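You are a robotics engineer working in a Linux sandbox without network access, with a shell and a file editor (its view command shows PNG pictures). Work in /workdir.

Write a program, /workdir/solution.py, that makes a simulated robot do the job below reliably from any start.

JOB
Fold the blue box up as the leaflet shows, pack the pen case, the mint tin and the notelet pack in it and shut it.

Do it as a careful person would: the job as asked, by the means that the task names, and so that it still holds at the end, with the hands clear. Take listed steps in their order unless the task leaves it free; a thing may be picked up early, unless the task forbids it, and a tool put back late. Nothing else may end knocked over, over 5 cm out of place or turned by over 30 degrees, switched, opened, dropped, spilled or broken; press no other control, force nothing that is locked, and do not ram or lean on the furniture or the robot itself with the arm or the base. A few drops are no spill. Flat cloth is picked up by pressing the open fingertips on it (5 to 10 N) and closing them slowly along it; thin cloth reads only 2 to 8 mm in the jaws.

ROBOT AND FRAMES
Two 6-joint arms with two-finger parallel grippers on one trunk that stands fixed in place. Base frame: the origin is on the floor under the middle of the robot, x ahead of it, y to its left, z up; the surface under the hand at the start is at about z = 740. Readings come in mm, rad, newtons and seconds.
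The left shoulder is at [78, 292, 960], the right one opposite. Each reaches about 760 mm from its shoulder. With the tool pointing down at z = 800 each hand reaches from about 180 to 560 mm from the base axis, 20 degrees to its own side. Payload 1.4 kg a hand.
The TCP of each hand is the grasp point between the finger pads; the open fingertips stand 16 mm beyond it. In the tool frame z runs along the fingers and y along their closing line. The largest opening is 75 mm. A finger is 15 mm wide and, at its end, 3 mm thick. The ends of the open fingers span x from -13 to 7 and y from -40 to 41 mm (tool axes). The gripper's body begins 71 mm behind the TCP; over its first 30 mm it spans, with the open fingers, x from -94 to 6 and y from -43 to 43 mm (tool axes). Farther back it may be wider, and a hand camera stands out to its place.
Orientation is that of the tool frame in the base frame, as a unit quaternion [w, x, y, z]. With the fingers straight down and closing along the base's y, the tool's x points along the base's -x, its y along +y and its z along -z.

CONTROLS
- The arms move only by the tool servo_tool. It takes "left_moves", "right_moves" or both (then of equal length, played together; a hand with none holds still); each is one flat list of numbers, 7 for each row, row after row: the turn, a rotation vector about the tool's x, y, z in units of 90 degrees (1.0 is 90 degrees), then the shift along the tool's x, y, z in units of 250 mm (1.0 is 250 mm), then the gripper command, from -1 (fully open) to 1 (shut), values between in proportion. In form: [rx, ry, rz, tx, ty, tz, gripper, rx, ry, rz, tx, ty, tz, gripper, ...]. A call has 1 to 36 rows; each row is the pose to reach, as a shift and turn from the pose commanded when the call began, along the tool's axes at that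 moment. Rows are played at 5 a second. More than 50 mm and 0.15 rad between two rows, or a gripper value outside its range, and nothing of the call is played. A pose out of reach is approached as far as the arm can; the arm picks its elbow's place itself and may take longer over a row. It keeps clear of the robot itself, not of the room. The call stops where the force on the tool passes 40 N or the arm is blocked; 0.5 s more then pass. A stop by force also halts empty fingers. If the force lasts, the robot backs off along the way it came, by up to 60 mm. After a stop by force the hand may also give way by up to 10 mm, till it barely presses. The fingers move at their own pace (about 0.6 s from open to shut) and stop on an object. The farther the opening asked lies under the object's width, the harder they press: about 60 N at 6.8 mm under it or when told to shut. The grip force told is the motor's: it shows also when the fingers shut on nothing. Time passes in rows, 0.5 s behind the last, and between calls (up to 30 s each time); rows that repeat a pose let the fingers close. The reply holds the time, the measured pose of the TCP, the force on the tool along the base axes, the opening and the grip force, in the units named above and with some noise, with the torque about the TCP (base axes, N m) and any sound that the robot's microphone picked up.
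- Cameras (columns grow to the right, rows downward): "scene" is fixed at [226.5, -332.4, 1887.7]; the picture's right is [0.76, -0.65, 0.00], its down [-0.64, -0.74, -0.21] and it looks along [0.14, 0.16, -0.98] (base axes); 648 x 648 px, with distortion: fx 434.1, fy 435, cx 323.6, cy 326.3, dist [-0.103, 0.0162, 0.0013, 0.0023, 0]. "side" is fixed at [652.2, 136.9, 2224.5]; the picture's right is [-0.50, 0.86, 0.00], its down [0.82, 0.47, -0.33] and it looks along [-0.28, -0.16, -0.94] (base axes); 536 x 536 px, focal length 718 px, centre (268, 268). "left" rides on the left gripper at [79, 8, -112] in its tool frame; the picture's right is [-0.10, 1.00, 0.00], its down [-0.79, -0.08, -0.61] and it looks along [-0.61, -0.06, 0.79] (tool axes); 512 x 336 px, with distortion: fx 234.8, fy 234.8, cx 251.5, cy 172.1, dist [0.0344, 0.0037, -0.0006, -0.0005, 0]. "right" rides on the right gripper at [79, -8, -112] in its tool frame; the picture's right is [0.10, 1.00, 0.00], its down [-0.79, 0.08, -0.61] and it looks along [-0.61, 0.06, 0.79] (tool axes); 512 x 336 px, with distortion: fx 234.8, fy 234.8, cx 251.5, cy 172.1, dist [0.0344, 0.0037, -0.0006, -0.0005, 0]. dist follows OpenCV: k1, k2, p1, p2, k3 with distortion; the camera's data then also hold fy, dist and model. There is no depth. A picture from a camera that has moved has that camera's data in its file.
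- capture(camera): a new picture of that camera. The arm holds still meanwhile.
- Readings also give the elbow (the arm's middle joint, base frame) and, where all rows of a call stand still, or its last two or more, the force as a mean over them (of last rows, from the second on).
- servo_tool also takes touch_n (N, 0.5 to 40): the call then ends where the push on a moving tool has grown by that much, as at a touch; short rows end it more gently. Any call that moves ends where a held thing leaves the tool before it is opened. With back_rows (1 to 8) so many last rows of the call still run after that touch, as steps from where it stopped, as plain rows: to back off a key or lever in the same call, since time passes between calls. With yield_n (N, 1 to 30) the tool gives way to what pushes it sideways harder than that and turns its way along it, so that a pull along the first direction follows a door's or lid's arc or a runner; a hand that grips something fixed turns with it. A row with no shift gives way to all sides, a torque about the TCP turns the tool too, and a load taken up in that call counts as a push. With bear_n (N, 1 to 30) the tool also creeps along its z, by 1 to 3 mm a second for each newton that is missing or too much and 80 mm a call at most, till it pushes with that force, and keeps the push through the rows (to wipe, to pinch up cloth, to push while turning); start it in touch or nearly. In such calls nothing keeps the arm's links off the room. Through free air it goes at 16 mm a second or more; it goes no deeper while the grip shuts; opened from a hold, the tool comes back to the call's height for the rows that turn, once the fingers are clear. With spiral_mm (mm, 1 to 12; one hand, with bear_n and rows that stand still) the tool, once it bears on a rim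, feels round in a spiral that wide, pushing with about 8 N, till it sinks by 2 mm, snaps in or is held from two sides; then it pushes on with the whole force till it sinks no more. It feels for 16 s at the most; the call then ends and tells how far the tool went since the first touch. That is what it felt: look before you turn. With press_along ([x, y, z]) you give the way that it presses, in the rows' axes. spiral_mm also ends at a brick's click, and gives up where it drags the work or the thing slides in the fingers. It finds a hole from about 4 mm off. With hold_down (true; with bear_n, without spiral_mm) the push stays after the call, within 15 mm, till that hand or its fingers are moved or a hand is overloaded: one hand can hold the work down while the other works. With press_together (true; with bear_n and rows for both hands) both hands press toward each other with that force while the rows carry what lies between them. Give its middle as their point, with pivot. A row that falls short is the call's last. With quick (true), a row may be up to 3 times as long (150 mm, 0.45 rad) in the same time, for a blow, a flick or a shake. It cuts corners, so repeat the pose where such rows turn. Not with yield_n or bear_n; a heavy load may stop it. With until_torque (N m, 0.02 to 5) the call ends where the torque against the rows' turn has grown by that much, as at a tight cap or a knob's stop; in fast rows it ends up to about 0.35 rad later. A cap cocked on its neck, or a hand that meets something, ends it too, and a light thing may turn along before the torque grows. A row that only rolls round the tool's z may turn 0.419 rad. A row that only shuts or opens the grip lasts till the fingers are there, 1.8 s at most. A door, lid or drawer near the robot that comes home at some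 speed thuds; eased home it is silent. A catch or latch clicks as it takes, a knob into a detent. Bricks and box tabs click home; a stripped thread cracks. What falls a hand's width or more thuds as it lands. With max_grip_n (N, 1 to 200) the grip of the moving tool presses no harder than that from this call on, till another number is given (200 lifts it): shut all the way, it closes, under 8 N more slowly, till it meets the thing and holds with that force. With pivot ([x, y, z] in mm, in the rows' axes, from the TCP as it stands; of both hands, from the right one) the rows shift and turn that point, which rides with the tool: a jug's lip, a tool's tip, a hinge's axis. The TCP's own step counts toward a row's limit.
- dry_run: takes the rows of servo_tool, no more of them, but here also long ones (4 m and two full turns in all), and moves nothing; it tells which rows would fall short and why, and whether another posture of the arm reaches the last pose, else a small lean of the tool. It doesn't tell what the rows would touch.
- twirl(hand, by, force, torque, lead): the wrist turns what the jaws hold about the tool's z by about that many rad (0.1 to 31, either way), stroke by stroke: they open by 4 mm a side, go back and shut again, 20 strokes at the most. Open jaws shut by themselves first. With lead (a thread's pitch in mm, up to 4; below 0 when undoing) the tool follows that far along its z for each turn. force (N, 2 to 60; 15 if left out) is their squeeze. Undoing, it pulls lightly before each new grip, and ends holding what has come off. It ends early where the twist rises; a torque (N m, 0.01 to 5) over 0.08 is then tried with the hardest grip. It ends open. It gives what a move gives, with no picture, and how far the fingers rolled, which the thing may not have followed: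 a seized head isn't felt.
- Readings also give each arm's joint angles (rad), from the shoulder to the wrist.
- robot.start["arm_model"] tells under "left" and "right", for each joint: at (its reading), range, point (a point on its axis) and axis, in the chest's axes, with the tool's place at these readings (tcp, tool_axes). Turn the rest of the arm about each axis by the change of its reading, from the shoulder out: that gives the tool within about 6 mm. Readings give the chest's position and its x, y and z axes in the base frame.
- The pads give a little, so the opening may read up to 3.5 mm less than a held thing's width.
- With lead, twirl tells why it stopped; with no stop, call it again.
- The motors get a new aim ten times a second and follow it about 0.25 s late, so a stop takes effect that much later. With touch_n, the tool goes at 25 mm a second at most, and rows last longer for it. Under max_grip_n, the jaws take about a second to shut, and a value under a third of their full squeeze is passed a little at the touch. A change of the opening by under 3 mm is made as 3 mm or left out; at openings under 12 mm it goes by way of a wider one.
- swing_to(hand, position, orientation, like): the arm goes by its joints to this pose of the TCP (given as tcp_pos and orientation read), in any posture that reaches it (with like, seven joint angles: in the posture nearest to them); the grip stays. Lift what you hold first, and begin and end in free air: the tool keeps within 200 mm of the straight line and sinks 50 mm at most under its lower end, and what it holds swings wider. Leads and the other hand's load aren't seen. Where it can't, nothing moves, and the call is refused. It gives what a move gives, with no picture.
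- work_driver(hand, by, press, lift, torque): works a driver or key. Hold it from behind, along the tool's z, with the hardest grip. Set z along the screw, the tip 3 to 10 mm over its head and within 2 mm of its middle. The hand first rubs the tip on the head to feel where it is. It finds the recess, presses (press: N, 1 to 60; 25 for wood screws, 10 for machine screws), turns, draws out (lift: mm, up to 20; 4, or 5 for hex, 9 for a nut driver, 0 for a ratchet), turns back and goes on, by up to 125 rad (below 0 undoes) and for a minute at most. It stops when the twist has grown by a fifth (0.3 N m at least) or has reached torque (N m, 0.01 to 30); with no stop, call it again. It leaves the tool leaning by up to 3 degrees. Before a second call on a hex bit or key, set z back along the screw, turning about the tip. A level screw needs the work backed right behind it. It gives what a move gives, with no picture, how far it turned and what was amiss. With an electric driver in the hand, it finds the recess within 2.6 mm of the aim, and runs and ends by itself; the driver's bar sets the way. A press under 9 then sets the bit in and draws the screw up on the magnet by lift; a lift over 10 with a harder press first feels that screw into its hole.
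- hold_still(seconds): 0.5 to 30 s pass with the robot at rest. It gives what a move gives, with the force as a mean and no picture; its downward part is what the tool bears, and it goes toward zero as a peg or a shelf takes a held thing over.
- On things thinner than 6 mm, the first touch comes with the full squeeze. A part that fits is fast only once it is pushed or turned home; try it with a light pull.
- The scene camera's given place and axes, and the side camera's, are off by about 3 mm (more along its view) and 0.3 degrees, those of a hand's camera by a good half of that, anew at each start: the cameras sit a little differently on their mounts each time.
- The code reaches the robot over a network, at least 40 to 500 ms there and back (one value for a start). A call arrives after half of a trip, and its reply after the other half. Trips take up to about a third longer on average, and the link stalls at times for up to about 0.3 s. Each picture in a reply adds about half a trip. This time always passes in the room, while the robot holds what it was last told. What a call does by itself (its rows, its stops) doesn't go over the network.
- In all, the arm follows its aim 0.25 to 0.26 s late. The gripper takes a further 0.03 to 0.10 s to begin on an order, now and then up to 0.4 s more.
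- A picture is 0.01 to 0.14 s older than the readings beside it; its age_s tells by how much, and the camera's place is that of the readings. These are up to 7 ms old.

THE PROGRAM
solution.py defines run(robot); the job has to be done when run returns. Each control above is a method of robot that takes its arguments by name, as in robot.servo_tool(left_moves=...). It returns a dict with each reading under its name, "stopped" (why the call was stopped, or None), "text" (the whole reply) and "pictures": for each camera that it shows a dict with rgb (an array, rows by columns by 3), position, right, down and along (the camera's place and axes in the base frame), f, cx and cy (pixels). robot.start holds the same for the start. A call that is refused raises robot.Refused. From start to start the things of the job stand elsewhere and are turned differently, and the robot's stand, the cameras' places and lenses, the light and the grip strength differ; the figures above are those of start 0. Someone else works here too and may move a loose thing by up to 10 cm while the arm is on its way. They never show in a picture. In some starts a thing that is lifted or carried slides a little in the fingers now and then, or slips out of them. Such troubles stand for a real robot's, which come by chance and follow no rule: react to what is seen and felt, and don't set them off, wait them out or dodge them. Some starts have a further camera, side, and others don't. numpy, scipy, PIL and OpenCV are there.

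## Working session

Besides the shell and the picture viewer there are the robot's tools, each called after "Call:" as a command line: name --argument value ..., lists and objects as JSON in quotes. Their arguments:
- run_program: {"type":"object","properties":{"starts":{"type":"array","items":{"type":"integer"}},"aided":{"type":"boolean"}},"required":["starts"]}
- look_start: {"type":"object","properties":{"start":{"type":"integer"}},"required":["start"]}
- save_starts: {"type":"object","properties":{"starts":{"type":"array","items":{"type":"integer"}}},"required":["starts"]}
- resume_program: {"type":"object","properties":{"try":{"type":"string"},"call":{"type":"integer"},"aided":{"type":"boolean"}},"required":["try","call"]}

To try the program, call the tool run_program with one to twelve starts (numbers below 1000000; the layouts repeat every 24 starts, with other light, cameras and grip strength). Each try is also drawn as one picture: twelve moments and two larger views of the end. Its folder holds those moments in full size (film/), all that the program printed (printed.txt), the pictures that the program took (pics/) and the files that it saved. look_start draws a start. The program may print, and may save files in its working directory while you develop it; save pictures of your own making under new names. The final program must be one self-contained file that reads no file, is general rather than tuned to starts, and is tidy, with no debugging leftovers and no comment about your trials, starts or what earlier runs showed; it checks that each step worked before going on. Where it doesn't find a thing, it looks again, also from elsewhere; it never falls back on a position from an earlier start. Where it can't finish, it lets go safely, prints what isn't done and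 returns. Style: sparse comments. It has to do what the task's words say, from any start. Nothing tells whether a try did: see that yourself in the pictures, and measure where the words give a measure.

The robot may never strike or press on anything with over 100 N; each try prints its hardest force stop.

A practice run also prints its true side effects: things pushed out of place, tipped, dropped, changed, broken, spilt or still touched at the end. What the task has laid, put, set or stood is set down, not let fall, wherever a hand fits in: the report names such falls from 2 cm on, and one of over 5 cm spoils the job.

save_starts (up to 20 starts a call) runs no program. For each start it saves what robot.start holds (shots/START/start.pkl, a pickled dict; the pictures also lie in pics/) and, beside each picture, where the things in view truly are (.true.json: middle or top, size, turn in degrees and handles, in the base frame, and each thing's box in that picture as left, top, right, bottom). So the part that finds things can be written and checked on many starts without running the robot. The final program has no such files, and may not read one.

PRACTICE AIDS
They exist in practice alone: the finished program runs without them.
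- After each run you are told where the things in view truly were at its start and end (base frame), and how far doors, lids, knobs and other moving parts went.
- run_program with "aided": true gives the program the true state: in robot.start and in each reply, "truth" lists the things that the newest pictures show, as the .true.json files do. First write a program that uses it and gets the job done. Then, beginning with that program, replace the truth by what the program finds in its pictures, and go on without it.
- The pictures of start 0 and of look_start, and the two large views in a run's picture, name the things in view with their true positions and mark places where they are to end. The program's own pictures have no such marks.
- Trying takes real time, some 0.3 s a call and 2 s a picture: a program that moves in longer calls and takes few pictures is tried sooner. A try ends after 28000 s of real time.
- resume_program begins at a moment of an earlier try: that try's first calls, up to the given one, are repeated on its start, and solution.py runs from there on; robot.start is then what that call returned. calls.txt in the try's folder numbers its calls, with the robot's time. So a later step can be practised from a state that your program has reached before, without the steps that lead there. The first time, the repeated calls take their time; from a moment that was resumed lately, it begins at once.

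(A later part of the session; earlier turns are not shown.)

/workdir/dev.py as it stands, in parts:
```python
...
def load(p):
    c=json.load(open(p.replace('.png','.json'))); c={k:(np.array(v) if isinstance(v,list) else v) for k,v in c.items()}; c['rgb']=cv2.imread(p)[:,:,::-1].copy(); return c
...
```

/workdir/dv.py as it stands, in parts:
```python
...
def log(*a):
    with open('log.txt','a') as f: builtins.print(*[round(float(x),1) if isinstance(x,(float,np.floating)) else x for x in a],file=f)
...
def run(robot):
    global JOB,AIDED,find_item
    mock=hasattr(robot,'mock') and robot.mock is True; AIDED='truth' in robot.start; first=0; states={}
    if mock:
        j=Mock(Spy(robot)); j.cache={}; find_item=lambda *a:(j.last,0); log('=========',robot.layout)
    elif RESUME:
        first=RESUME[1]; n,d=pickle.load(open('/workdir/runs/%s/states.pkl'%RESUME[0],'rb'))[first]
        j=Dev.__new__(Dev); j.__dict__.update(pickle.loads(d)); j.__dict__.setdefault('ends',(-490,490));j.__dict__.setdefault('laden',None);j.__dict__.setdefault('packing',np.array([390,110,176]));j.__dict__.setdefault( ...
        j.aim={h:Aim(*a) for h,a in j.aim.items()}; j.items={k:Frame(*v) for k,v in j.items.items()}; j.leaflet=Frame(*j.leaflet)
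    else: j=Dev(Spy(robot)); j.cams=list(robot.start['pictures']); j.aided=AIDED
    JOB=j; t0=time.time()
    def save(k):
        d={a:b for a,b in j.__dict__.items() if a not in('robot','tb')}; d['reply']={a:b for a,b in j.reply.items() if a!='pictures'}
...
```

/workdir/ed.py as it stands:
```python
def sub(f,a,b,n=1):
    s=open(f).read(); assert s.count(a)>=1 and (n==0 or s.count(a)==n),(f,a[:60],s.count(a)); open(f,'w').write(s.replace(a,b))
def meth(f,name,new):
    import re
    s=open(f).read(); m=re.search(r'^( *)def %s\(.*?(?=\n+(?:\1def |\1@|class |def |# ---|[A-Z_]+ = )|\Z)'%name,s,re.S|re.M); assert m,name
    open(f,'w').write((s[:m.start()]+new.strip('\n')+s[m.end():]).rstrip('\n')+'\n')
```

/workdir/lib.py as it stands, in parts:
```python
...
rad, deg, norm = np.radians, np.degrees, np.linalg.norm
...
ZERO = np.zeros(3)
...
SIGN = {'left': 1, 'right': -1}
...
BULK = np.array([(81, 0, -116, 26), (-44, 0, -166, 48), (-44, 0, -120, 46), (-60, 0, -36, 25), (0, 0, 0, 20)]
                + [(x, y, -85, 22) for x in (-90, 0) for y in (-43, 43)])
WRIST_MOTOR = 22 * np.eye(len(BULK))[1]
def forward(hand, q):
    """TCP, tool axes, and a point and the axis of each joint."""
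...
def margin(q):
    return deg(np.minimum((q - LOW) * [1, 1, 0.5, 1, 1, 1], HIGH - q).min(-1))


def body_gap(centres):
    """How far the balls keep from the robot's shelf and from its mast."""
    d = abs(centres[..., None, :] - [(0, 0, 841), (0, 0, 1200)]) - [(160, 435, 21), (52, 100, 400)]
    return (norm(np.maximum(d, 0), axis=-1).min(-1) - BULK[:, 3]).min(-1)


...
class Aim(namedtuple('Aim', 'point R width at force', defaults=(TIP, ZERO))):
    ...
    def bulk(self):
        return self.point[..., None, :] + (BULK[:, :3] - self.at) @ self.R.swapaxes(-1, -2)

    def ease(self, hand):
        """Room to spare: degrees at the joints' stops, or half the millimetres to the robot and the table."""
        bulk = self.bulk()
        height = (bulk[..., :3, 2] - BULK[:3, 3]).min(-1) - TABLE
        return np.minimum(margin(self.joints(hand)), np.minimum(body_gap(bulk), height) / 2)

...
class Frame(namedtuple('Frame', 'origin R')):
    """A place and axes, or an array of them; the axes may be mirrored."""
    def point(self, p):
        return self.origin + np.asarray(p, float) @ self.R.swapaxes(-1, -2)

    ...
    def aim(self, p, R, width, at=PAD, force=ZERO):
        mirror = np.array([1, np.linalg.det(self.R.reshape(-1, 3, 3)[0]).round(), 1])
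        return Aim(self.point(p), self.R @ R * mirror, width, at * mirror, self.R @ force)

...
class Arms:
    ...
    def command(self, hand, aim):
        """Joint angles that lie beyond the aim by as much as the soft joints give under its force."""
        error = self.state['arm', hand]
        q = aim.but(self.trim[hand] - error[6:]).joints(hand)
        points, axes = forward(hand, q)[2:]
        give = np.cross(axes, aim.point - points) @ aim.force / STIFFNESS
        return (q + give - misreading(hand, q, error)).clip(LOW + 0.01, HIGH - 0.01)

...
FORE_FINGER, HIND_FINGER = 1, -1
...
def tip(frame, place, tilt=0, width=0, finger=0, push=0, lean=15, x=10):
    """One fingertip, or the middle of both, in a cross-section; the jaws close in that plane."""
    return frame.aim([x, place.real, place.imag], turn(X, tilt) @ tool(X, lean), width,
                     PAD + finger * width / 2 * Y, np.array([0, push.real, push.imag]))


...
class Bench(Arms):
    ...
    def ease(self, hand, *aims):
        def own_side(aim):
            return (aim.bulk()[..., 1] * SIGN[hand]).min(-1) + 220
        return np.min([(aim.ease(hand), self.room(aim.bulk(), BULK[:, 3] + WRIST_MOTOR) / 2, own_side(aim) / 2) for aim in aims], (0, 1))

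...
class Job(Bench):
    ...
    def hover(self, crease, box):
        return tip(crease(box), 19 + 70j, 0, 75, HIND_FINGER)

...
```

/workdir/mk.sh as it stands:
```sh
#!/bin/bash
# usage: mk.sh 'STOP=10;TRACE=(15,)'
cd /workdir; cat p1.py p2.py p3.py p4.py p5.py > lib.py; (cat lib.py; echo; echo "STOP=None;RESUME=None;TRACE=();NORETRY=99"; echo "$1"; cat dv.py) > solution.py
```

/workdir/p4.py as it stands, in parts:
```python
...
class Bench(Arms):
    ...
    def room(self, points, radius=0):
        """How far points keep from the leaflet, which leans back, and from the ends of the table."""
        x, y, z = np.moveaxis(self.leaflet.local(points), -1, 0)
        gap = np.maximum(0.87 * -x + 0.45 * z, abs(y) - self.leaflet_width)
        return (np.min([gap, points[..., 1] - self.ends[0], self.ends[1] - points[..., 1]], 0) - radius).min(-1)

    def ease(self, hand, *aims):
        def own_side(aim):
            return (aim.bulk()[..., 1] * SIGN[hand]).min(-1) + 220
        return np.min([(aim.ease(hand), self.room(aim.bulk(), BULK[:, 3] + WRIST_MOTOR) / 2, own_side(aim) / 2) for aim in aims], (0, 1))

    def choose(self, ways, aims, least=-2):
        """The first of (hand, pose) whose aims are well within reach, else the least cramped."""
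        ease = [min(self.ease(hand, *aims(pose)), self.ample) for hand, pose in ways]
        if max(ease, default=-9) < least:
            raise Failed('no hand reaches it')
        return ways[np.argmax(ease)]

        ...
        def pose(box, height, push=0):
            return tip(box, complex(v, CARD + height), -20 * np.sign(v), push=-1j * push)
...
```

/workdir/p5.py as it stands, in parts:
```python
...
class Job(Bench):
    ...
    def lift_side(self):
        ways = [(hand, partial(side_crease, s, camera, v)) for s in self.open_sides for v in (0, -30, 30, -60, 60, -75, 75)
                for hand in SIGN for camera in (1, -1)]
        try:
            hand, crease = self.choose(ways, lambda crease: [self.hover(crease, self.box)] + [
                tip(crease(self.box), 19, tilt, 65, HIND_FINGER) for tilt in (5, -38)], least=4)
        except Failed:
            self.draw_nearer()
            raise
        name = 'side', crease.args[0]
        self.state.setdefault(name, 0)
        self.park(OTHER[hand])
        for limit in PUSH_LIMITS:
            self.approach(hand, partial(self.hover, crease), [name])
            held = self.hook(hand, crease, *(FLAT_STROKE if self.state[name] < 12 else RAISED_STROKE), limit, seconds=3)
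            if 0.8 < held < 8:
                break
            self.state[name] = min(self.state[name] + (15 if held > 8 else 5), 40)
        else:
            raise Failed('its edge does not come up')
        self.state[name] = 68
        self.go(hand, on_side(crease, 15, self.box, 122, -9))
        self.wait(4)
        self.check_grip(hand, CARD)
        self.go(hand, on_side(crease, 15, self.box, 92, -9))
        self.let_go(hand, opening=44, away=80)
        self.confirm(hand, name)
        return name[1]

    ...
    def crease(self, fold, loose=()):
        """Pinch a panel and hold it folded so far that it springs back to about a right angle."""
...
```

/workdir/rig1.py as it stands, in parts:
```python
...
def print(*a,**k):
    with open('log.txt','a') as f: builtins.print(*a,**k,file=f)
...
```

```bash
cd /workdir && cat > q5.py <<'E'
import pickle,numpy as np
from lib import *
np.set_printoptions(precision=0,suppress=True,linewidth=200)
def gaps(c):
    d = abs(c[..., None, :] - [(0, 0, 841), (0, 0, 1200)]) - [(160, 435, 21), (52, 100, 400)]
    return (norm(np.maximum(d, 0), axis=-1).min(-1) - BULK[:, 3])
for run,k in (('063_start34',5),('063_start68',6),('062_start44',6),('062_start19',6)):
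  n,d=pickle.load(open('runs/%s/states.pkl'%run,'rb'))[k]
  j=Job.__new__(Job); j.__dict__.update(pickle.loads(d)); j.leaflet=Frame(*j.leaflet); j.trim={h:ZERO for h in SIGN}
  if k==6: j.state['place']={'063_start68':np.array([374,-4.5,172.3])}.get(run,j.work)
  print(run,j.state['place'],j.state['arm','left'],j.state['arm','right'])
  for v in (0,-30,30,-60,60,-75,75):
   for hand in SIGN:
    for cam in (1,-1):
      cr=partial(side_crease,1,cam,v)
      e=j.ease(hand,j.hover(cr,j.box),*[tip(cr(j.box),19,t,65,HIND_FINGER) for t in (5,-38)])
      if e<4: continue
      out=[]
      for t,f in ((-4,0),(-4,28),(7,28),(33,22)):
        a=tip(cr(j.box),19+2j,-t,75,HIND_FINGER,(0.18-1j)*f); q=j.command(hand,a); F=Frame(*forward(hand,q)[:2]); g=gaps(F.point(BULK[:,:3])); P=forward(hand,q)[2]
        out.append('%3d(%d) m%3d'%(g.min(),g.argmin(),margin(q)))
      print('  ',v,hand,cam,round(float(e)),out,P[3],P[4])
E
python3 q5.py; grep -h "!! 9[1]\|!! 103\|!! 104" runs/063_start34/log.txt | cut -c100-200;  grep -h "!! 13[78]" runs/063_start68/log.txt | cut -c100-200
```

```text
063_start34 [388. 163. 182.] [0. 0. 0. 1. 1. 2. 8. 1. 2.] [-0.  0. -0.  3. -1.  0. 16. -4. -1.]
   0 right -1 22 [' 32(6) m 25', ' -1(8) m 23', ' 37(8) m 34', '128(8) m 41'] [ 393. -158.  970.] [ 379. -164.  897.]
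   -30 right -1 21 [' 31(6) m 22', ' -2(8) m 19', ' 38(8) m 31', '129(8) m 42'] [ 395. -189.  971.] [ 379. -194.  899.]
   30 right -1 22 [' 32(6) m 30', '  0(8) m 27', ' 37(8) m 37', '127(8) m 39'] [ 390. -128.  968.] [ 378. -134.  895.]
   -60 right -1 21 [' 31(6) m 19', ' -3(8) m 16', ' 38(8) m 28', '130(8) m 38'] [ 397. -221.  971.] [ 380. -225.  900.]
   60 right -1 23 [' 33(6) m 35', '  1(8) m 32', ' 37(8) m 42', '125(8) m 37'] [388. -99. 966.] [ 378. -105.  893.]
   -75 right 1 5 [' 27(5) m  2', '  3(5) m  3', ' 44(5) m  6', '130(7) m 12'] [ 405. -216.  966.] [ 380. -222.  897.]
   -75 right -1 20 [' 30(6) m 18', ' -4(8) m 15', ' 39(8) m 28', '130(8) m 35'] [ 398. -237.  972.] [ 380. -240.  900.]
   75 right -1 22 [' 33(6) m 38', '  2(8) m 35', ' 37(8) m 44', '125(8) m 36'] [387. -84. 964.] [378. -90. 891.]
063_start68 [374.  -4. 172.] [-0.  0. -0. -1.  0.  0. -1.  1.  3.] [ 0. -0. -0. -1. -0. -0. -1. -1.  1.]
   0 left -1 11 [' 18(5) m 47', '  0(5) m 48', ' 33(5) m 43', '115(5) m 26'] [389.  -7. 949.] [376.   5. 877.]
   0 right 1 14 [' 25(8) m 44', ' 11(8) m 46', ' 34(8) m 42', '112(8) m 30'] [379. -11. 951.] [372. -18. 878.]
   -30 left -1 13 [' 22(5) m 47', '  1(5) m 44', ' 37(5) m 45', '120(5) m 29'] [395.  22. 953.] [381.  33. 881.]
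   -30 right 1 16 [' 29(8) m 40', ' 19(8) m 42', ' 40(8) m 38', '115(8) m 26'] [382.  16. 945.] [375.   9. 872.]
   30 left -1 9 [' 14(5) m 43', '  0(5) m 45', ' 30(5) m 40', '110(5) m 23'] [383. -35. 945.] [372. -23. 873.]
   30 right 1 12 [' 20(8) m 48', '  3(8) m 47', ' 29(8) m 46', '109(8) m 33'] [377. -39. 956.] [368. -46. 883.]
   -60 left -1 15 [' 25(5) m 42', '  4(5) m 39', ' 41(5) m 48', '125(5) m 31'] [402.  51. 955.] [386.  62. 884.]
   -60 right 1 16 [' 33(8) m 36', ' 28(8) m 38', ' 48(8) m 34', '119(8) m 21'] [386.  44. 938.] [379.  37. 865.]
   60 left -1 7 [' 10(5) m 40', '  4(5) m 42', ' 28(5) m 37', '106(5) m 19'] [378. -63. 940.] [367. -51. 868.]
   60 right 1 10 [' 16(8) m 43', ' -4(8) m 40', ' 24(8) m 48', '107(8) m 36'] [375. -67. 961.] [366. -74. 888.]
   -75 left -1 16 [' 27(5) m 39', '  5(5) m 37', ' 43(5) m 48', '128(5) m 32'] [405.  65. 957.] [389.  76. 885.]
   -75 right 1 13 [' 35(8) m 33', ' 33(8) m 36', ' 52(8) m 32', '122(8) m 18'] [388.  58. 935.] [381.  51. 861.]
   75 left -1 6 ['  8(5) m 38', '  7(5) m 40', ' 28(5) m 35', '104(5) m 16'] [375. -77. 937.] [365. -65. 865.]
   75 right 1 9 [' 14(8) m 40', ' -7(8) m 37', ' 22(8) m 45', '106(8) m 38'] [374. -81. 963.] [364. -88. 890.]
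062_start44 [360   0 168] [ 0.  0. -0. -1.  0.  1. -4. -1.  2.] [-0. -0. -0. -1. -0. -1. -7. -2.  1.]
   0 right 1 7 [' 15(8) m 43', ' 10(8) m 45', ' 28(8) m 42', '101(8) m 31'] [366.  -8. 951.] [361. -13. 877.]
   -30 left -1 6 [' 11(5) m 43', ' -8(5) m 40', ' 28(5) m 47', '111(5) m 30'] [390.  27. 954.] [375.  39. 883.]
   -30 right 1 10 [' 22(8) m 38', ' 20(8) m 40', ' 37(8) m 38', '107(8) m 27'] [371.  19. 944.] [367.  15. 870.]
   -60 left -1 9 [' 17(5) m 38', ' -3(5) m 36', ' 34(5) m 48', '118(5) m 32'] [398.  55. 956.] [382.  67. 885.]
   -60 right 1 13 [' 28(8) m 34', ' 31(0) m 36', ' 47(8) m 33', '113(8) m 22'] [377.  47. 937.] [373.  42. 863.]
   -75 left -1 11 [' 20(5) m 36', '  0(5) m 34', ' 37(5) m 46', '122(5) m 33'] [403.  70. 957.] [386.  82. 886.]
   -75 right 1 15 [' 31(8) m 31', ' 35(0) m 34', ' 52(8) m 31', '117(8) m 19'] [380.  60. 933.] [376.  56. 859.]
062_start19 [390  10 176] [ -0.   0.  -1.  -3.  -2.  -1. -11.   2.   3.] [-0.  0.  0.  5.  1. -2. 26. -1. -1.]
   0 left -1 15 [' 45(5) m 46', ' 28(5) m 47', ' 61(5) m 42', '142(5) m 24'] [414.   8. 946.] [399.  20. 875.]
   0 right 1 20 [' 20(8) m 44', '  1(8) m 46', ' 23(8) m 42', '104(8) m 29'] [369.   6. 954.] [364.   2. 880.]
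   -30 left -1 16 [' 47(5) m 48', ' 27(5) m 46', ' 62(5) m 44', '145(5) m 27'] [418.  37. 950.] [402.  49. 879.]
   -30 right 1 15 [' 21(8) m 40', '  8(8) m 42', ' 27(8) m 38', '106(8) m 25'] [370.  34. 949.] [366.  30. 875.]
   30 left -1 13 [' 44(5) m 42', ' 30(5) m 44', ' 60(5) m 39', '140(5) m 21'] [410. -20. 942.] [397.  -8. 870.]
   30 right 1 21 [' 18(8) m 47', ' -5(8) m 47', ' 20(8) m 45', '104(8) m 32'] [368. -22. 959.] [363. -27. 885.]
   -60 left -1 17 [' 48(5) m 43', ' 27(5) m 41', ' 64(5) m 47', '148(5) m 30'] [422.  66. 953.] [405.  77. 882.]
   -60 right 1 8 [' 23(8) m 36', ' 16(8) m 38', ' 33(8) m 34', '107(8) m 20'] [371.  62. 942.] [368.  58. 868.]
   60 left -1 9 [' 42(5) m 39', ' 33(5) m 41', ' 61(5) m 35', '138(5) m 16'] [407. -49. 937.] [394. -37. 865.]
   60 right 1 20 [' 17(8) m 44', '-11(8) m 40', ' 18(8) m 48', '104(8) m 35'] [368. -50. 963.] [362. -55. 890.]
   -75 left -1 17 [' 49(5) m 41', ' 27(5) m 38', ' 65(5) m 48', '150(5) m 31'] [424.  81. 954.] [407.  92. 883.]
   75 left -1 7 [' 41(5) m 37', ' 35(5) m 39', ' 61(5) m 33', '137(5) m 13'] [405. -63. 934.] [393. -51. 862.]
   75 right 1 20 [' 17(8) m 40', '-14(8) m 37', ' 17(8) m 45', '104(8) m 37'] [369. -64. 965.] [362. -69. 892.]
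et the robot's body; short by 12.0 mm and 0.035 rad)"]
eet the robot's body; short by 6.0 mm and 0.017 rad)"]
eet the robot's body; short by 10.0 mm and 0.035 rad)"]
et the robot's body; short by 11.0 mm and 0.035 rad)"]
et the robot's body; short by 14.0 mm and 0.052 rad)"]
```

```bash
cd /workdir && cat > e3.py <<'E'
from ed import *
meth('p4.py','ease','''
    def ease(self, hand, *aims):
        """The least room to spare at these aims, and at the poses that are commanded to push there."""
        def own_side(aim):
            return (aim.bulk()[..., 1] * SIGN[hand]).min(-1) + 220

        pushed = [Frame(*forward(hand, self.command(hand, aim))[:2]) for aim in aims if aim.force.any()]
        return np.min([gap for aim in aims for gap in (aim.ease(hand), self.room(aim.bulk(), BULK[:, 3] + WRIST_MOTOR) / 2, own_side(aim) / 2)]
                      + [body_gap(pose.point(BULK[:, :3])) / 2 for pose in pushed], 0)
''')
sub('p5.py',"""            hand, crease = self.choose(ways, lambda crease: [self.hover(crease, self.box)] + [
                tip(crease(self.box), 19, tilt, 65, HIND_FINGER) for tilt in (5, -38)], least=4)""",
"""            hand, crease = self.choose(ways, lambda crease: [self.hover(crease, self.box)] + [
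                tip(crease(self.box), 19 + 2j, tilt, 70, HIND_FINGER, push) for tilt, push in ((5, 0), (4, 5 - 28j), (-38, 0))], least=4)""")
E
python3 e3.py; ./mk.sh ''; time python3 mock.py all >/dev/null 2>&1; cut -c1-150 /tmp/mock/log.txt | grep -v "^   look\|  put \|END ok\|plan" | sed 's/edge.*//' | tr '\n' ' ' | sed 's/=========/|/g; s/  */ /g'; grep -c "END ok" /tmp/mock/log.txt
```

```text
| 0 CRASH 1 [self.ease(hand, *stages(fold, boxes, pose)) for hand, pose in fold.ways], 0) for fold in folds] ~~~~~~~~~^^^^^^^^^^^^^^^^^^^^^^^^^^^^^^^^^^ File "/workdir/solution.py", line 745, in ease pushed = [Frame(*forward(hand, self.command(hand, aim))[:2]) for aim in aims if aim.force.any()] ~~~~~~~~~~~~^^^^^^^^^^^ File "/workdir/solution.py", line 534, in command points, axes = forward(hand, q)[2:] ~~~~~~~^^^^^^^^^ File "/workdir/solution.py", line 62, in forward heading = rotation(-s * q[0] * Z) ~~~~~~~~~~^~~ ValueError: operands could not be broadcast together with shapes (6,) (3,) | 1 LOW 0 ['survey', 'find_box', 'park'] -27.6 4.5 left CRASH 1 [self.ease(hand, *stages(fold, boxes, pose)) for hand, pose in fold.ways], 0) for fold in folds] ~~~~~~~~~^^^^^^^^^^^^^^^^^^^^^^^^^^^^^^^^^^ File "/workdir/solution.py", line 745, in ease pushed = [Frame(*forward(hand, self.command(hand, aim))[:2]) for aim in aims if aim.force.any()] ~~~~~~~~~~~~^^^^^^^^^^^ File "/workdir/solution.py", line 534, in command points, axes = forward(hand, q)[2:] ~~~~~~~^^^^^^^^^ File "/workdir/solution.py", line 62, in forward heading = rotation(-s * q[0] * Z) ~~~~~~~~~~^~~ ValueError: operands could not be broadcast together with shapes (6,) (3,) | 2 CRASH 1 [self.ease(hand, *stages(fold, boxes, pose)) for hand, pose in fold.ways], 0) for fold in folds] ~~~~~~~~~^^^^^^^^^^^^^^^^^^^^^^^^^^^^^^^^^^ File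 "/workdir/solution.py", line 745, in ease pushed = [Frame(*forward(hand, self.command(hand, aim))[:2]) for aim in aims if aim.force.any()] ~~~~~~~~~~~~^^^^^^^^^^^ File "/workdir/solution.py", line 534, in command points, axes = forward(hand, q)[2:] ~~~~~~~^^^^^^^^^ File "/workdir/solution.py", line 62, in forward heading = rotation(-s * q[0] * Z) ~~~~~~~~~~^~~ ValueError: operands could not be broadcast together with shapes (6,) (3,) | 3 CRASH 1 [self.ease(hand, *stages(fold, boxes, pose)) for hand, pose in fold.ways], 0) for fold in folds] ~~~~~~~~~^^^^^^^^^^^^^^^^^^^^^^^^^^^^^^^^^^ File "/workdir/solution.py", line 745, in ease pushed = [Frame(*forward(hand, self.command(hand, aim))[:2]) for aim in aims if aim.force.any()] ~~~~~~~~~~~~^^^^^^^^^^^ File "/workdir/solution.py", line 534, in command points, axes = forward(hand, q)[2:] ~~~~~~~^^^^^^^^^ File "/workdir/solution.py", line 62, in forward heading = rotation(-s * q[0] * Z) ~~~~~~~~~~^~~ ValueError: operands could not be broadcast together with shapes (6,) (3,) | 4 CRASH 1 [self.ease(hand, *stages(fold, boxes, pose)) for hand, pose in fold.ways], 0) for fold in folds] ~~~~~~~~~^^^^^^^^^^^^^^^^^^^^^^^^^^^^^^^^^^ File "/workdir/solution.py", line 745, in ease pushed = [Frame(*forward(hand, self.command(hand, aim))[:2]) for aim in aims if aim.force.any()] ~~~~~~~~~~~~^^^^^^^^^^^ File "/workdir/solution.py", line 534, in command points, axes = forward(hand, q)[2:] ~~~~~~~^^^^^^^^^ File "/workdir/solution.py", line 62, in forward heading = rotation(-s * q[0] * Z) ~~~~~~~~~~^~~ ValueError: operands could not be broadcast together with shapes (6,) (3,) | 5 CRASH 1 [self.ease(hand, *stages(fold, boxes, pose)) for hand, pose in fold.ways], 0) for fold in folds] ~~~~~~~~~^^^^^^^^^^^^^^^^^^^^^^^^^^^^^^^^^^ File "/workdir/solution.py",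 line 745, in ease pushed = [Frame(*forward(hand, self.command(hand, aim))[:2]) for aim in aims if aim.force.any()] ~~~~~~~~~~~~^^^^^^^^^^^ File "/workdir/solution.py", line 534, in command points, axes = forward(hand, q)[2:] ~~~~~~~^^^^^^^^^ File "/workdir/solution.py", line 62, in forward heading = rotation(-s * q[0] * Z) ~~~~~~~~~~^~~ ValueError: operands could not be broadcast together with shapes (6,) (3,) | 6 CRASH 1 [self.ease(hand, *stages(fold, boxes, pose)) for hand, pose in fold.ways], 0) for fold in folds] ~~~~~~~~~^^^^^^^^^^^^^^^^^^^^^^^^^^^^^^^^^^ File "/workdir/solution.py", line 745, in ease pushed = [Frame(*forward(hand, self.command(hand, aim))[:2]) for aim in aims if aim.force.any()] ~~~~~~~~~~~~^^^^^^^^^^^ File "/workdir/solution.py", line 534, in command points, axes = forward(hand, q)[2:] ~~~~~~~^^^^^^^^^ File "/workdir/solution.py", line 62, in forward heading = rotation(-s * q[0] * Z) ~~~~~~~~~~^~~ ValueError: operands could not be broadcast together with shapes (6,) (3,) | 7 CRASH 1 [self.ease(hand, *stages(fold, boxes, pose)) for hand, pose in fold.ways], 0) for fold in folds] ~~~~~~~~~^^^^^^^^^^^^^^^^^^^^^^^^^^^^^^^^^^ File "/workdir/solution.py", line 745, in ease pushed = [Frame(*forward(hand, self.command(hand, aim))[:2]) for aim in aims if aim.force.any()] ~~~~~~~~~~~~^^^^^^^^^^^ File "/workdir/solution.py", line 534, in command points, axes = forward(hand, q)[2:] ~~~~~~~^^^^^^^^^ File "/workdir/solution.py", line 62, in forward heading = rotation(-s * q[0] * Z) ~~~~~~~~~~^~~ ValueError: operands could not be broadcast together with shapes (6,) (3,) | 8 CRASH 1 [self.ease(hand, *stages(fold, boxes, pose)) for hand, pose in fold.ways], 0) for fold in folds] ~~~~~~~~~^^^^^^^^^^^^^^^^^^^^^^^^^^^^^^^^^^ File "/workdir/solution.py", line 745, in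 ease pushed = [Frame(*forward(hand, self.command(hand, aim))[:2]) for aim in aims if aim.force.any()] ~~~~~~~~~~~~^^^^^^^^^^^ File "/workdir/solution.py", line 534, in command points, axes = forward(hand, q)[2:] ~~~~~~~^^^^^^^^^ File "/workdir/solution.py", line 62, in forward heading = rotation(-s * q[0] * Z) ~~~~~~~~~~^~~ ValueError: operands could not be broadcast together with shapes (6,) (3,) | 9 CRASH 1 [self.ease(hand, *stages(fold, boxes, pose)) for hand, pose in fold.ways], 0) for fold in folds] ~~~~~~~~~^^^^^^^^^^^^^^^^^^^^^^^^^^^^^^^^^^ File "/workdir/solution.py", line 745, in ease pushed = [Frame(*forward(hand, self.command(hand, aim))[:2]) for aim in aims if aim.force.any()] ~~~~~~~~~~~~^^^^^^^^^^^ File "/workdir/solution.py", line 534, in command points, axes = forward(hand, q)[2:] ~~~~~~~^^^^^^^^^ File "/workdir/solution.py", line 62, in forward heading = rotation(-s * q[0] * Z) ~~~~~~~~~~^~~ ValueError: operands could not be broadcast together with shapes (6,) (3,) | 10 CRASH 1 [self.ease(hand, *stages(fold, boxes, pose)) for hand, pose in fold.ways], 0) for fold in folds] ~~~~~~~~~^^^^^^^^^^^^^^^^^^^^^^^^^^^^^^^^^^ File "/workdir/solution.py", line 745, in ease pushed = [Frame(*forward(hand, self.command(hand, aim))[:2]) for aim in aims if aim.force.any()] ~~~~~~~~~~~~^^^^^^^^^^^ File "/workdir/solution.py", line 534, in command points, axes = forward(hand, q)[2:] ~~~~~~~^^^^^^^^^ File "/workdir/solution.py", line 62, in forward heading = rotation(-s * q[0] * Z) ~~~~~~~~~~^~~ ValueError: operands could not be broadcast together with shapes (6,) (3,) | 11 CRASH 1 [self.ease(hand, *stages(fold, boxes, pose)) for hand, pose in fold.ways], 0) for fold in folds] ~~~~~~~~~^^^^^^^^^^^^^^^^^^^^^^^^^^^^^^^^^^ File "/workdir/solution.py", line 745, in ease pushed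 = [Frame(*forward(hand, self.command(hand, aim))[:2]) for aim in aims if aim.force.any()] ~~~~~~~~~~~~^^^^^^^^^^^ File "/workdir/solution.py", line 534, in command points, axes = forward(hand, q)[2:] ~~~~~~~^^^^^^^^^ File "/workdir/solution.py", line 62, in forward heading = rotation(-s * q[0] * Z) ~~~~~~~~~~^~~ ValueError: operands could not be broadcast together with shapes (6,) (3,) | 12 CRASH 1 [self.ease(hand, *stages(fold, boxes, pose)) for hand, pose in fold.ways], 0) for fold in folds] ~~~~~~~~~^^^^^^^^^^^^^^^^^^^^^^^^^^^^^^^^^^ File "/workdir/solution.py", line 745, in ease pushed = [Frame(*forward(hand, self.command(hand, aim))[:2]) for aim in aims if aim.force.any()] ~~~~~~~~~~~~^^^^^^^^^^^ File "/workdir/solution.py", line 534, in command points, axes = forward(hand, q)[2:] ~~~~~~~^^^^^^^^^ File "/workdir/solution.py", line 62, in forward heading = rotation(-s * q[0] * Z) ~~~~~~~~~~^~~ ValueError: operands could not be broadcast together with shapes (6,) (3,) | 13 CRASH 1 [self.ease(hand, *stages(fold, boxes, pose)) for hand, pose in fold.ways], 0) for fold in folds] ~~~~~~~~~^^^^^^^^^^^^^^^^^^^^^^^^^^^^^^^^^^ File "/workdir/solution.py", line 745, in ease pushed = [Frame(*forward(hand, self.command(hand, aim))[:2]) for aim in aims if aim.force.any()] ~~~~~~~~~~~~^^^^^^^^^^^ File "/workdir/solution.py", line 534, in command points, axes = forward(hand, q)[2:] ~~~~~~~^^^^^^^^^ File "/workdir/solution.py", line 62, in forward heading = rotation(-s * q[0] * Z) ~~~~~~~~~~^~~ ValueError: operands could not be broadcast together with shapes (6,) (3,) | 14 CRASH 1 [self.ease(hand, *stages(fold, boxes, pose)) for hand, pose in fold.ways], 0) for fold in folds] ~~~~~~~~~^^^^^^^^^^^^^^^^^^^^^^^^^^^^^^^^^^ File "/workdir/solution.py", line 745, in ease pushed = [Frame(*forward(hand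, self.command(hand, aim))[:2]) for aim in aims if aim.force.any()] ~~~~~~~~~~~~^^^^^^^^^^^ File "/workdir/solution.py", line 534, in command points, axes = forward(hand, q)[2:] ~~~~~~~^^^^^^^^^ File "/workdir/solution.py", line 62, in forward heading = rotation(-s * q[0] * Z) ~~~~~~~~~~^~~ ValueError: operands could not be broadcast together with shapes (6,) (3,) | 15 CRASH 1 [self.ease(hand, *stages(fold, boxes, pose)) for hand, pose in fold.ways], 0) for fold in folds] ~~~~~~~~~^^^^^^^^^^^^^^^^^^^^^^^^^^^^^^^^^^ File "/workdir/solution.py", line 745, in ease pushed = [Frame(*forward(hand, self.command(hand, aim))[:2]) for aim in aims if aim.force.any()] ~~~~~~~~~~~~^^^^^^^^^^^ File "/workdir/solution.py", line 534, in command points, axes = forward(hand, q)[2:] ~~~~~~~^^^^^^^^^ File "/workdir/solution.py", line 62, in forward heading = rotation(-s * q[0] * Z) ~~~~~~~~~~^~~ ValueError: operands could not be broadcast together with shapes (6,) (3,) | 16 LOW 0 ['survey', 'find_box', 'park'] -1.8 18.4 left CRASH 1 [self.ease(hand, *stages(fold, boxes, pose)) for hand, pose in fold.ways], 0) for fold in folds] ~~~~~~~~~^^^^^^^^^^^^^^^^^^^^^^^^^^^^^^^^^^ File "/workdir/solution.py", line 745, in ease pushed = [Frame(*forward(hand, self.command(hand, aim))[:2]) for aim in aims if aim.force.any()] ~~~~~~~~~~~~^^^^^^^^^^^ File "/workdir/solution.py", line 534, in command points, axes = forward(hand, q)[2:] ~~~~~~~^^^^^^^^^ File "/workdir/solution.py", line 62, in forward heading = rotation(-s * q[0] * Z) ~~~~~~~~~~^~~ ValueError: operands could not be broadcast together with shapes (6,) (3,) | 17 CRASH 1 [self.ease(hand, *stages(fold, boxes, pose)) for hand, pose in fold.ways], 0) for fold in folds] ~~~~~~~~~^^^^^^^^^^^^^^^^^^^^^^^^^^^^^^^^^^ File "/workdir/solution.py", line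 745, in ease pushed = [Frame(*forward(hand, self.command(hand, aim))[:2]) for aim in aims if aim.force.any()] ~~~~~~~~~~~~^^^^^^^^^^^ File "/workdir/solution.py", line 534, in command points, axes = forward(hand, q)[2:] ~~~~~~~^^^^^^^^^ File "/workdir/solution.py", line 62, in forward heading = rotation(-s * q[0] * Z) ~~~~~~~~~~^~~ ValueError: operands could not be broadcast together with shapes (6,) (3,) | 18 CRASH 1 [self.ease(hand, *stages(fold, boxes, pose)) for hand, pose in fold.ways], 0) for fold in folds] ~~~~~~~~~^^^^^^^^^^^^^^^^^^^^^^^^^^^^^^^^^^ File "/workdir/solution.py", line 745, in ease pushed = [Frame(*forward(hand, self.command(hand, aim))[:2]) for aim in aims if aim.force.any()] ~~~~~~~~~~~~^^^^^^^^^^^ File "/workdir/solution.py", line 534, in command points, axes = forward(hand, q)[2:] ~~~~~~~^^^^^^^^^ File "/workdir/solution.py", line 62, in forward heading = rotation(-s * q[0] * Z) ~~~~~~~~~~^~~ ValueError: operands could not be broadcast together with shapes (6,) (3,) | 19 CRASH 1 [self.ease(hand, *stages(fold, boxes, pose)) for hand, pose in fold.ways], 0) for fold in folds] ~~~~~~~~~^^^^^^^^^^^^^^^^^^^^^^^^^^^^^^^^^^ File "/workdir/solution.py", line 745, in ease pushed = [Frame(*forward(hand, self.command(hand, aim))[:2]) for aim in aims if aim.force.any()] ~~~~~~~~~~~~^^^^^^^^^^^ File "/workdir/solution.py", line 534, in command points, axes = forward(hand, q)[2:] ~~~~~~~^^^^^^^^^ File "/workdir/solution.py", line 62, in forward heading = rotation(-s * q[0] * Z) ~~~~~~~~~~^~~ ValueError: operands could not be broadcast together with shapes (6,) (3,) | 20 CRASH 1 [self.ease(hand, *stages(fold, boxes, pose)) for hand, pose in fold.ways], 0) for fold in folds] ~~~~~~~~~^^^^^^^^^^^^^^^^^^^^^^^^^^^^^^^^^^ File "/workdir/solution.py", line 745, in ease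 pushed = [Frame(*forward(hand, self.command(hand, aim))[:2]) for aim in aims if aim.force.any()] ~~~~~~~~~~~~^^^^^^^^^^^ File "/workdir/solution.py", line 534, in command points, axes = forward(hand, q)[2:] ~~~~~~~^^^^^^^^^ File "/workdir/solution.py", line 62, in forward heading = rotation(-s * q[0] * Z) ~~~~~~~~~~^~~ ValueError: operands could not be broadcast together with shapes (6,) (3,) | 21 CRASH 1 [self.ease(hand, *stages(fold, boxes, pose)) for hand, pose in fold.ways], 0) for fold in folds] ~~~~~~~~~^^^^^^^^^^^^^^^^^^^^^^^^^^^^^^^^^^ File "/workdir/solution.py", line 745, in ease pushed = [Frame(*forward(hand, self.command(hand, aim))[:2]) for aim in aims if aim.force.any()] ~~~~~~~~~~~~^^^^^^^^^^^ File "/workdir/solution.py", line 534, in command points, axes = forward(hand, q)[2:] ~~~~~~~^^^^^^^^^ File "/workdir/solution.py", line 62, in forward heading = rotation(-s * q[0] * Z) ~~~~~~~~~~^~~ ValueError: operands could not be broadcast together with shapes (6,) (3,) | 22 CRASH 1 [self.ease(hand, *stages(fold, boxes, pose)) for hand, pose in fold.ways], 0) for fold in folds] ~~~~~~~~~^^^^^^^^^^^^^^^^^^^^^^^^^^^^^^^^^^ File "/workdir/solution.py", line 745, in ease pushed = [Frame(*forward(hand, self.command(hand, aim))[:2]) for aim in aims if aim.force.any()] ~~~~~~~~~~~~^^^^^^^^^^^ File "/workdir/solution.py", line 534, in command points, axes = forward(hand, q)[2:] ~~~~~~~^^^^^^^^^ File "/workdir/solution.py", line 62, in forward heading = rotation(-s * q[0] * Z) ~~~~~~~~~~^~~ ValueError: operands could not be broadcast together with shapes (6,) (3,) | 23 CRASH 1 [self.ease(hand, *stages(fold, boxes, pose)) for hand, pose in fold.ways], 0) for fold in folds] ~~~~~~~~~^^^^^^^^^^^^^^^^^^^^^^^^^^^^^^^^^^ File "/workdir/solution.py", line 745, in ease pushed =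 [Frame(*forward(hand, self.command(hand, aim))[:2]) for aim in aims if aim.force.any()] ~~~~~~~~~~~~^^^^^^^^^^^ File "/workdir/solution.py", line 534, in command points, axes = forward(hand, q)[2:] ~~~~~~~^^^^^^^^^ File "/workdir/solution.py", line 62, in forward heading = rotation(-s * q[0] * Z) ~~~~~~~~~~^~~ ValueError: operands could not be broadcast together with shapes (6,) (3,) 0
real	0m54.060s
user	0m53.680s
sys	0m0.638s
```

```bash
cd /workdir && python3 - <<'E'
from ed import *
sub('p4.py',"for aim in aims if aim.force.any()]","for aim in aims if abs(aim.force).max() > 15]")
sub('p4.py',"commanded to push there","commanded to push hard there")
E
cat > ms.sh <<'E'
#!/bin/bash
./mk.sh ''; python3 mock.py "$@" >/dev/null 2>&1; cut -c1-150 /tmp/mock/log.txt | grep -v "^   look\|  put \|END ok\|plan" | sed 's/edge.*//' | tr '\n' ' ' | sed 's/=========/|/g; s/  */ /g' | cut -c1-1500; echo; grep -c "END ok" /tmp/mock/log.txt
E
chmod +x ms.sh; time ./ms.sh all
```

```text
| 0 | 1 LOW 0 ['survey', 'find_box', 'park'] -27.6 4.5 left | 2 | 3 | 4 | 5 drawn | 6 | 7 | 8 LOW 3 ['put', 'travel', 'go'] 0.7 28.2 left | 9 tight 5 5.6 right [1, -1, -75] | 10 | 11 | 12 drawn | 13 | 14 | 15 drawn | 16 LOW 0 ['survey', 'find_box', 'park'] -1.8 18.4 left LOW 19 ['inspect', 'travel', 'go'] 0.3 25.4 right | 17 | 18 | 19 | 20 LOW 5 ['hook', 'hook', 'go'] -0.4 43.5 left | 21 | 22 | 23 

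24
real	5m31.210s
user	5m29.640s
sys	0m0.859s
```

```bash
cd /workdir && grep "STEP 13" runs/063_start24/log.txt; ./mk.sh 'RESUME=("063_start24",13);STOP=15'
```

```text
STEP 13 fold the inner wall down call 330 t 545 real 1156
```

Call:
resume_program --try "063_start24" --call 330

```text
start 24: the program ran to its end; ended at 593 s after 30 calls; force stops 0; side effects: none; picture: runs/064_start24/film.png
truly, at the start (base frame, mm): blue box middle [401.0, -12.0, 741.0], turned 161.0 degrees; pen case middle [265.0, -463.0, 750.0], turned 86.0 degrees; blue box inside top [400.0, -13.0, 743.0], turned 161.0 degrees; mint tin middle [258.0, 321.0, 750.0], turned -10.0 degrees; notelet pack middle [460.0, 296.0, 749.0], turned -165.0 degrees; blue box back wall middle [364.0, -122.0, 741.0], turned to -0.0 degrees (shut 90.0, open 0.0); blue box lid middle [329.0, -226.0, 741.0], turned to 0.0 degrees (shut 90.0, open 0.0); blue box left back ear middle [478.0, -159.0, 741.0], turned to 0.0 degrees (shut 90.0, open 0.0); blue box left lid wing middle [433.0, -265.0, 741.0], turned to 0.0 degrees (shut 90.0, open 0.0); blue box right back ear middle [250.0, -83.0, 741.0], turned to 0.0 degrees (shut 90.0, open 0.0); blue box right lid wing middle [223.0, -194.0, 741.0], turned to 0.0 degrees (shut 90.0, open 0.0); blue box right front ear middle [324.0, 138.0, 741.0], turned to -0.0 degrees (shut 90.0, open 0.0); blue box lid flap middle [295.0, -327.0, 741.0], turned to 0.0 degrees (shut 90.0, open 0.0); blue box left side middle [515.0, -50.0, 741.0], turned to 0.0 degrees (shut 90.0, open 0.0); blue box right side middle [287.0, 27.0, 741.0], turned to 0.0 degrees (shut 90.0, open 0.0); blue box wall top middle [447.0, 124.0, 741.0], turned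 to -0.0 degrees (shut 90.0, open 0.0)
truly, at the end (base frame, mm): blue box middle [370.0, 1.0, 741.0], turned 174.0 degrees; pen case middle [265.0, -463.0, 750.0], turned 86.0 degrees; blue box inside top [369.0, 0.0, 743.0], turned 174.0 degrees; mint tin middle [259.0, 320.0, 750.0], turned -90.0 degrees; notelet pack middle [465.0, 319.0, 749.0], turned -179.0 degrees; blue box wall top middle [379.0, 90.0, 790.0], turned to 88.3 degrees (shut 90.0, open 0.0); blue box inner wall middle [379.0, 86.0, 766.0], turned to 90.8 degrees (shut 90.0, open 0.0); blue box front wall middle [379.0, 93.0, 766.0], turned to 89.4 degrees (shut 90.0, open 0.0); blue box right front ear middle [312.0, 97.0, 766.0], turned to 89.6 degrees (shut 90.0, open 0.0); blue box left front ear middle [446.0, 82.0, 766.0], turned to 89.6 degrees (shut 90.0, open 0.0); blue box right side middle [273.0, 12.0, 766.0], turned to 89.1 degrees (shut 90.0, open 0.0); blue box left side middle [466.0, -9.0, 766.0], turned to 89.1 degrees (shut 90.0, open 0.0); blue box right back ear middle [291.0, -80.0, 766.0], turned to 88.3 degrees (shut 90.0, open 0.0); blue box left back ear middle [430.0, -95.0, 766.0], turned to 87.3 degrees (shut 90.0, open 0.0); blue box back wall middle [357.0, -114.0, 742.0], turned to 0.1 degrees (shut 90.0, open 0.0); blue box lid flap middle [334.0, -329.0, 741.0], turned to 0.0 degrees (shut 90.0, open 0.0)
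truly, parts that move: blue box back wall turns from 90 (shut) to 0 (open) degrees: -0 at the start, -0.5 to 0.3 on the way, 0.1 at the end; blue box lid turns from 90 (shut) to 0 (open) degrees: 0 at the start, -0.3 to 0.2 on the way, -0.2 at the end; blue box left back ear turns from 90 (shut) to 0 (open) degrees: 0 at the start, -23.9 to 148.5 on the way, 87.3 at the end; blue box left lid wing turns from 90 (shut) to 0 (open) degrees: 0 at the start, 0 to 0.3 on the way, 0.2 at the end; blue box right back ear turns from 90 (shut) to 0 (open) degrees: 0 at the start, -14.8 to 150.1 on the way, 88.3 at the end; blue box right lid wing turns from 90 (shut) to 0 (open) degrees: 0 at the start, 0 to 0.4 on the way, 0.4 at the end; blue box right front ear turns from 90 (shut) to 0 (open) degrees: -0 at the start, -14.5 to 149.5 on the way, 89.6 at the end; blue box lid flap turns from 90 (shut) to 0 (open) degrees: 0 at the start, 0 to 0 on the way, 0 at the end
```

```bash
cd /workdir && cp p?.py dv.py bak/v4/ && ./mk.sh ''
```

```text
(no output)
```

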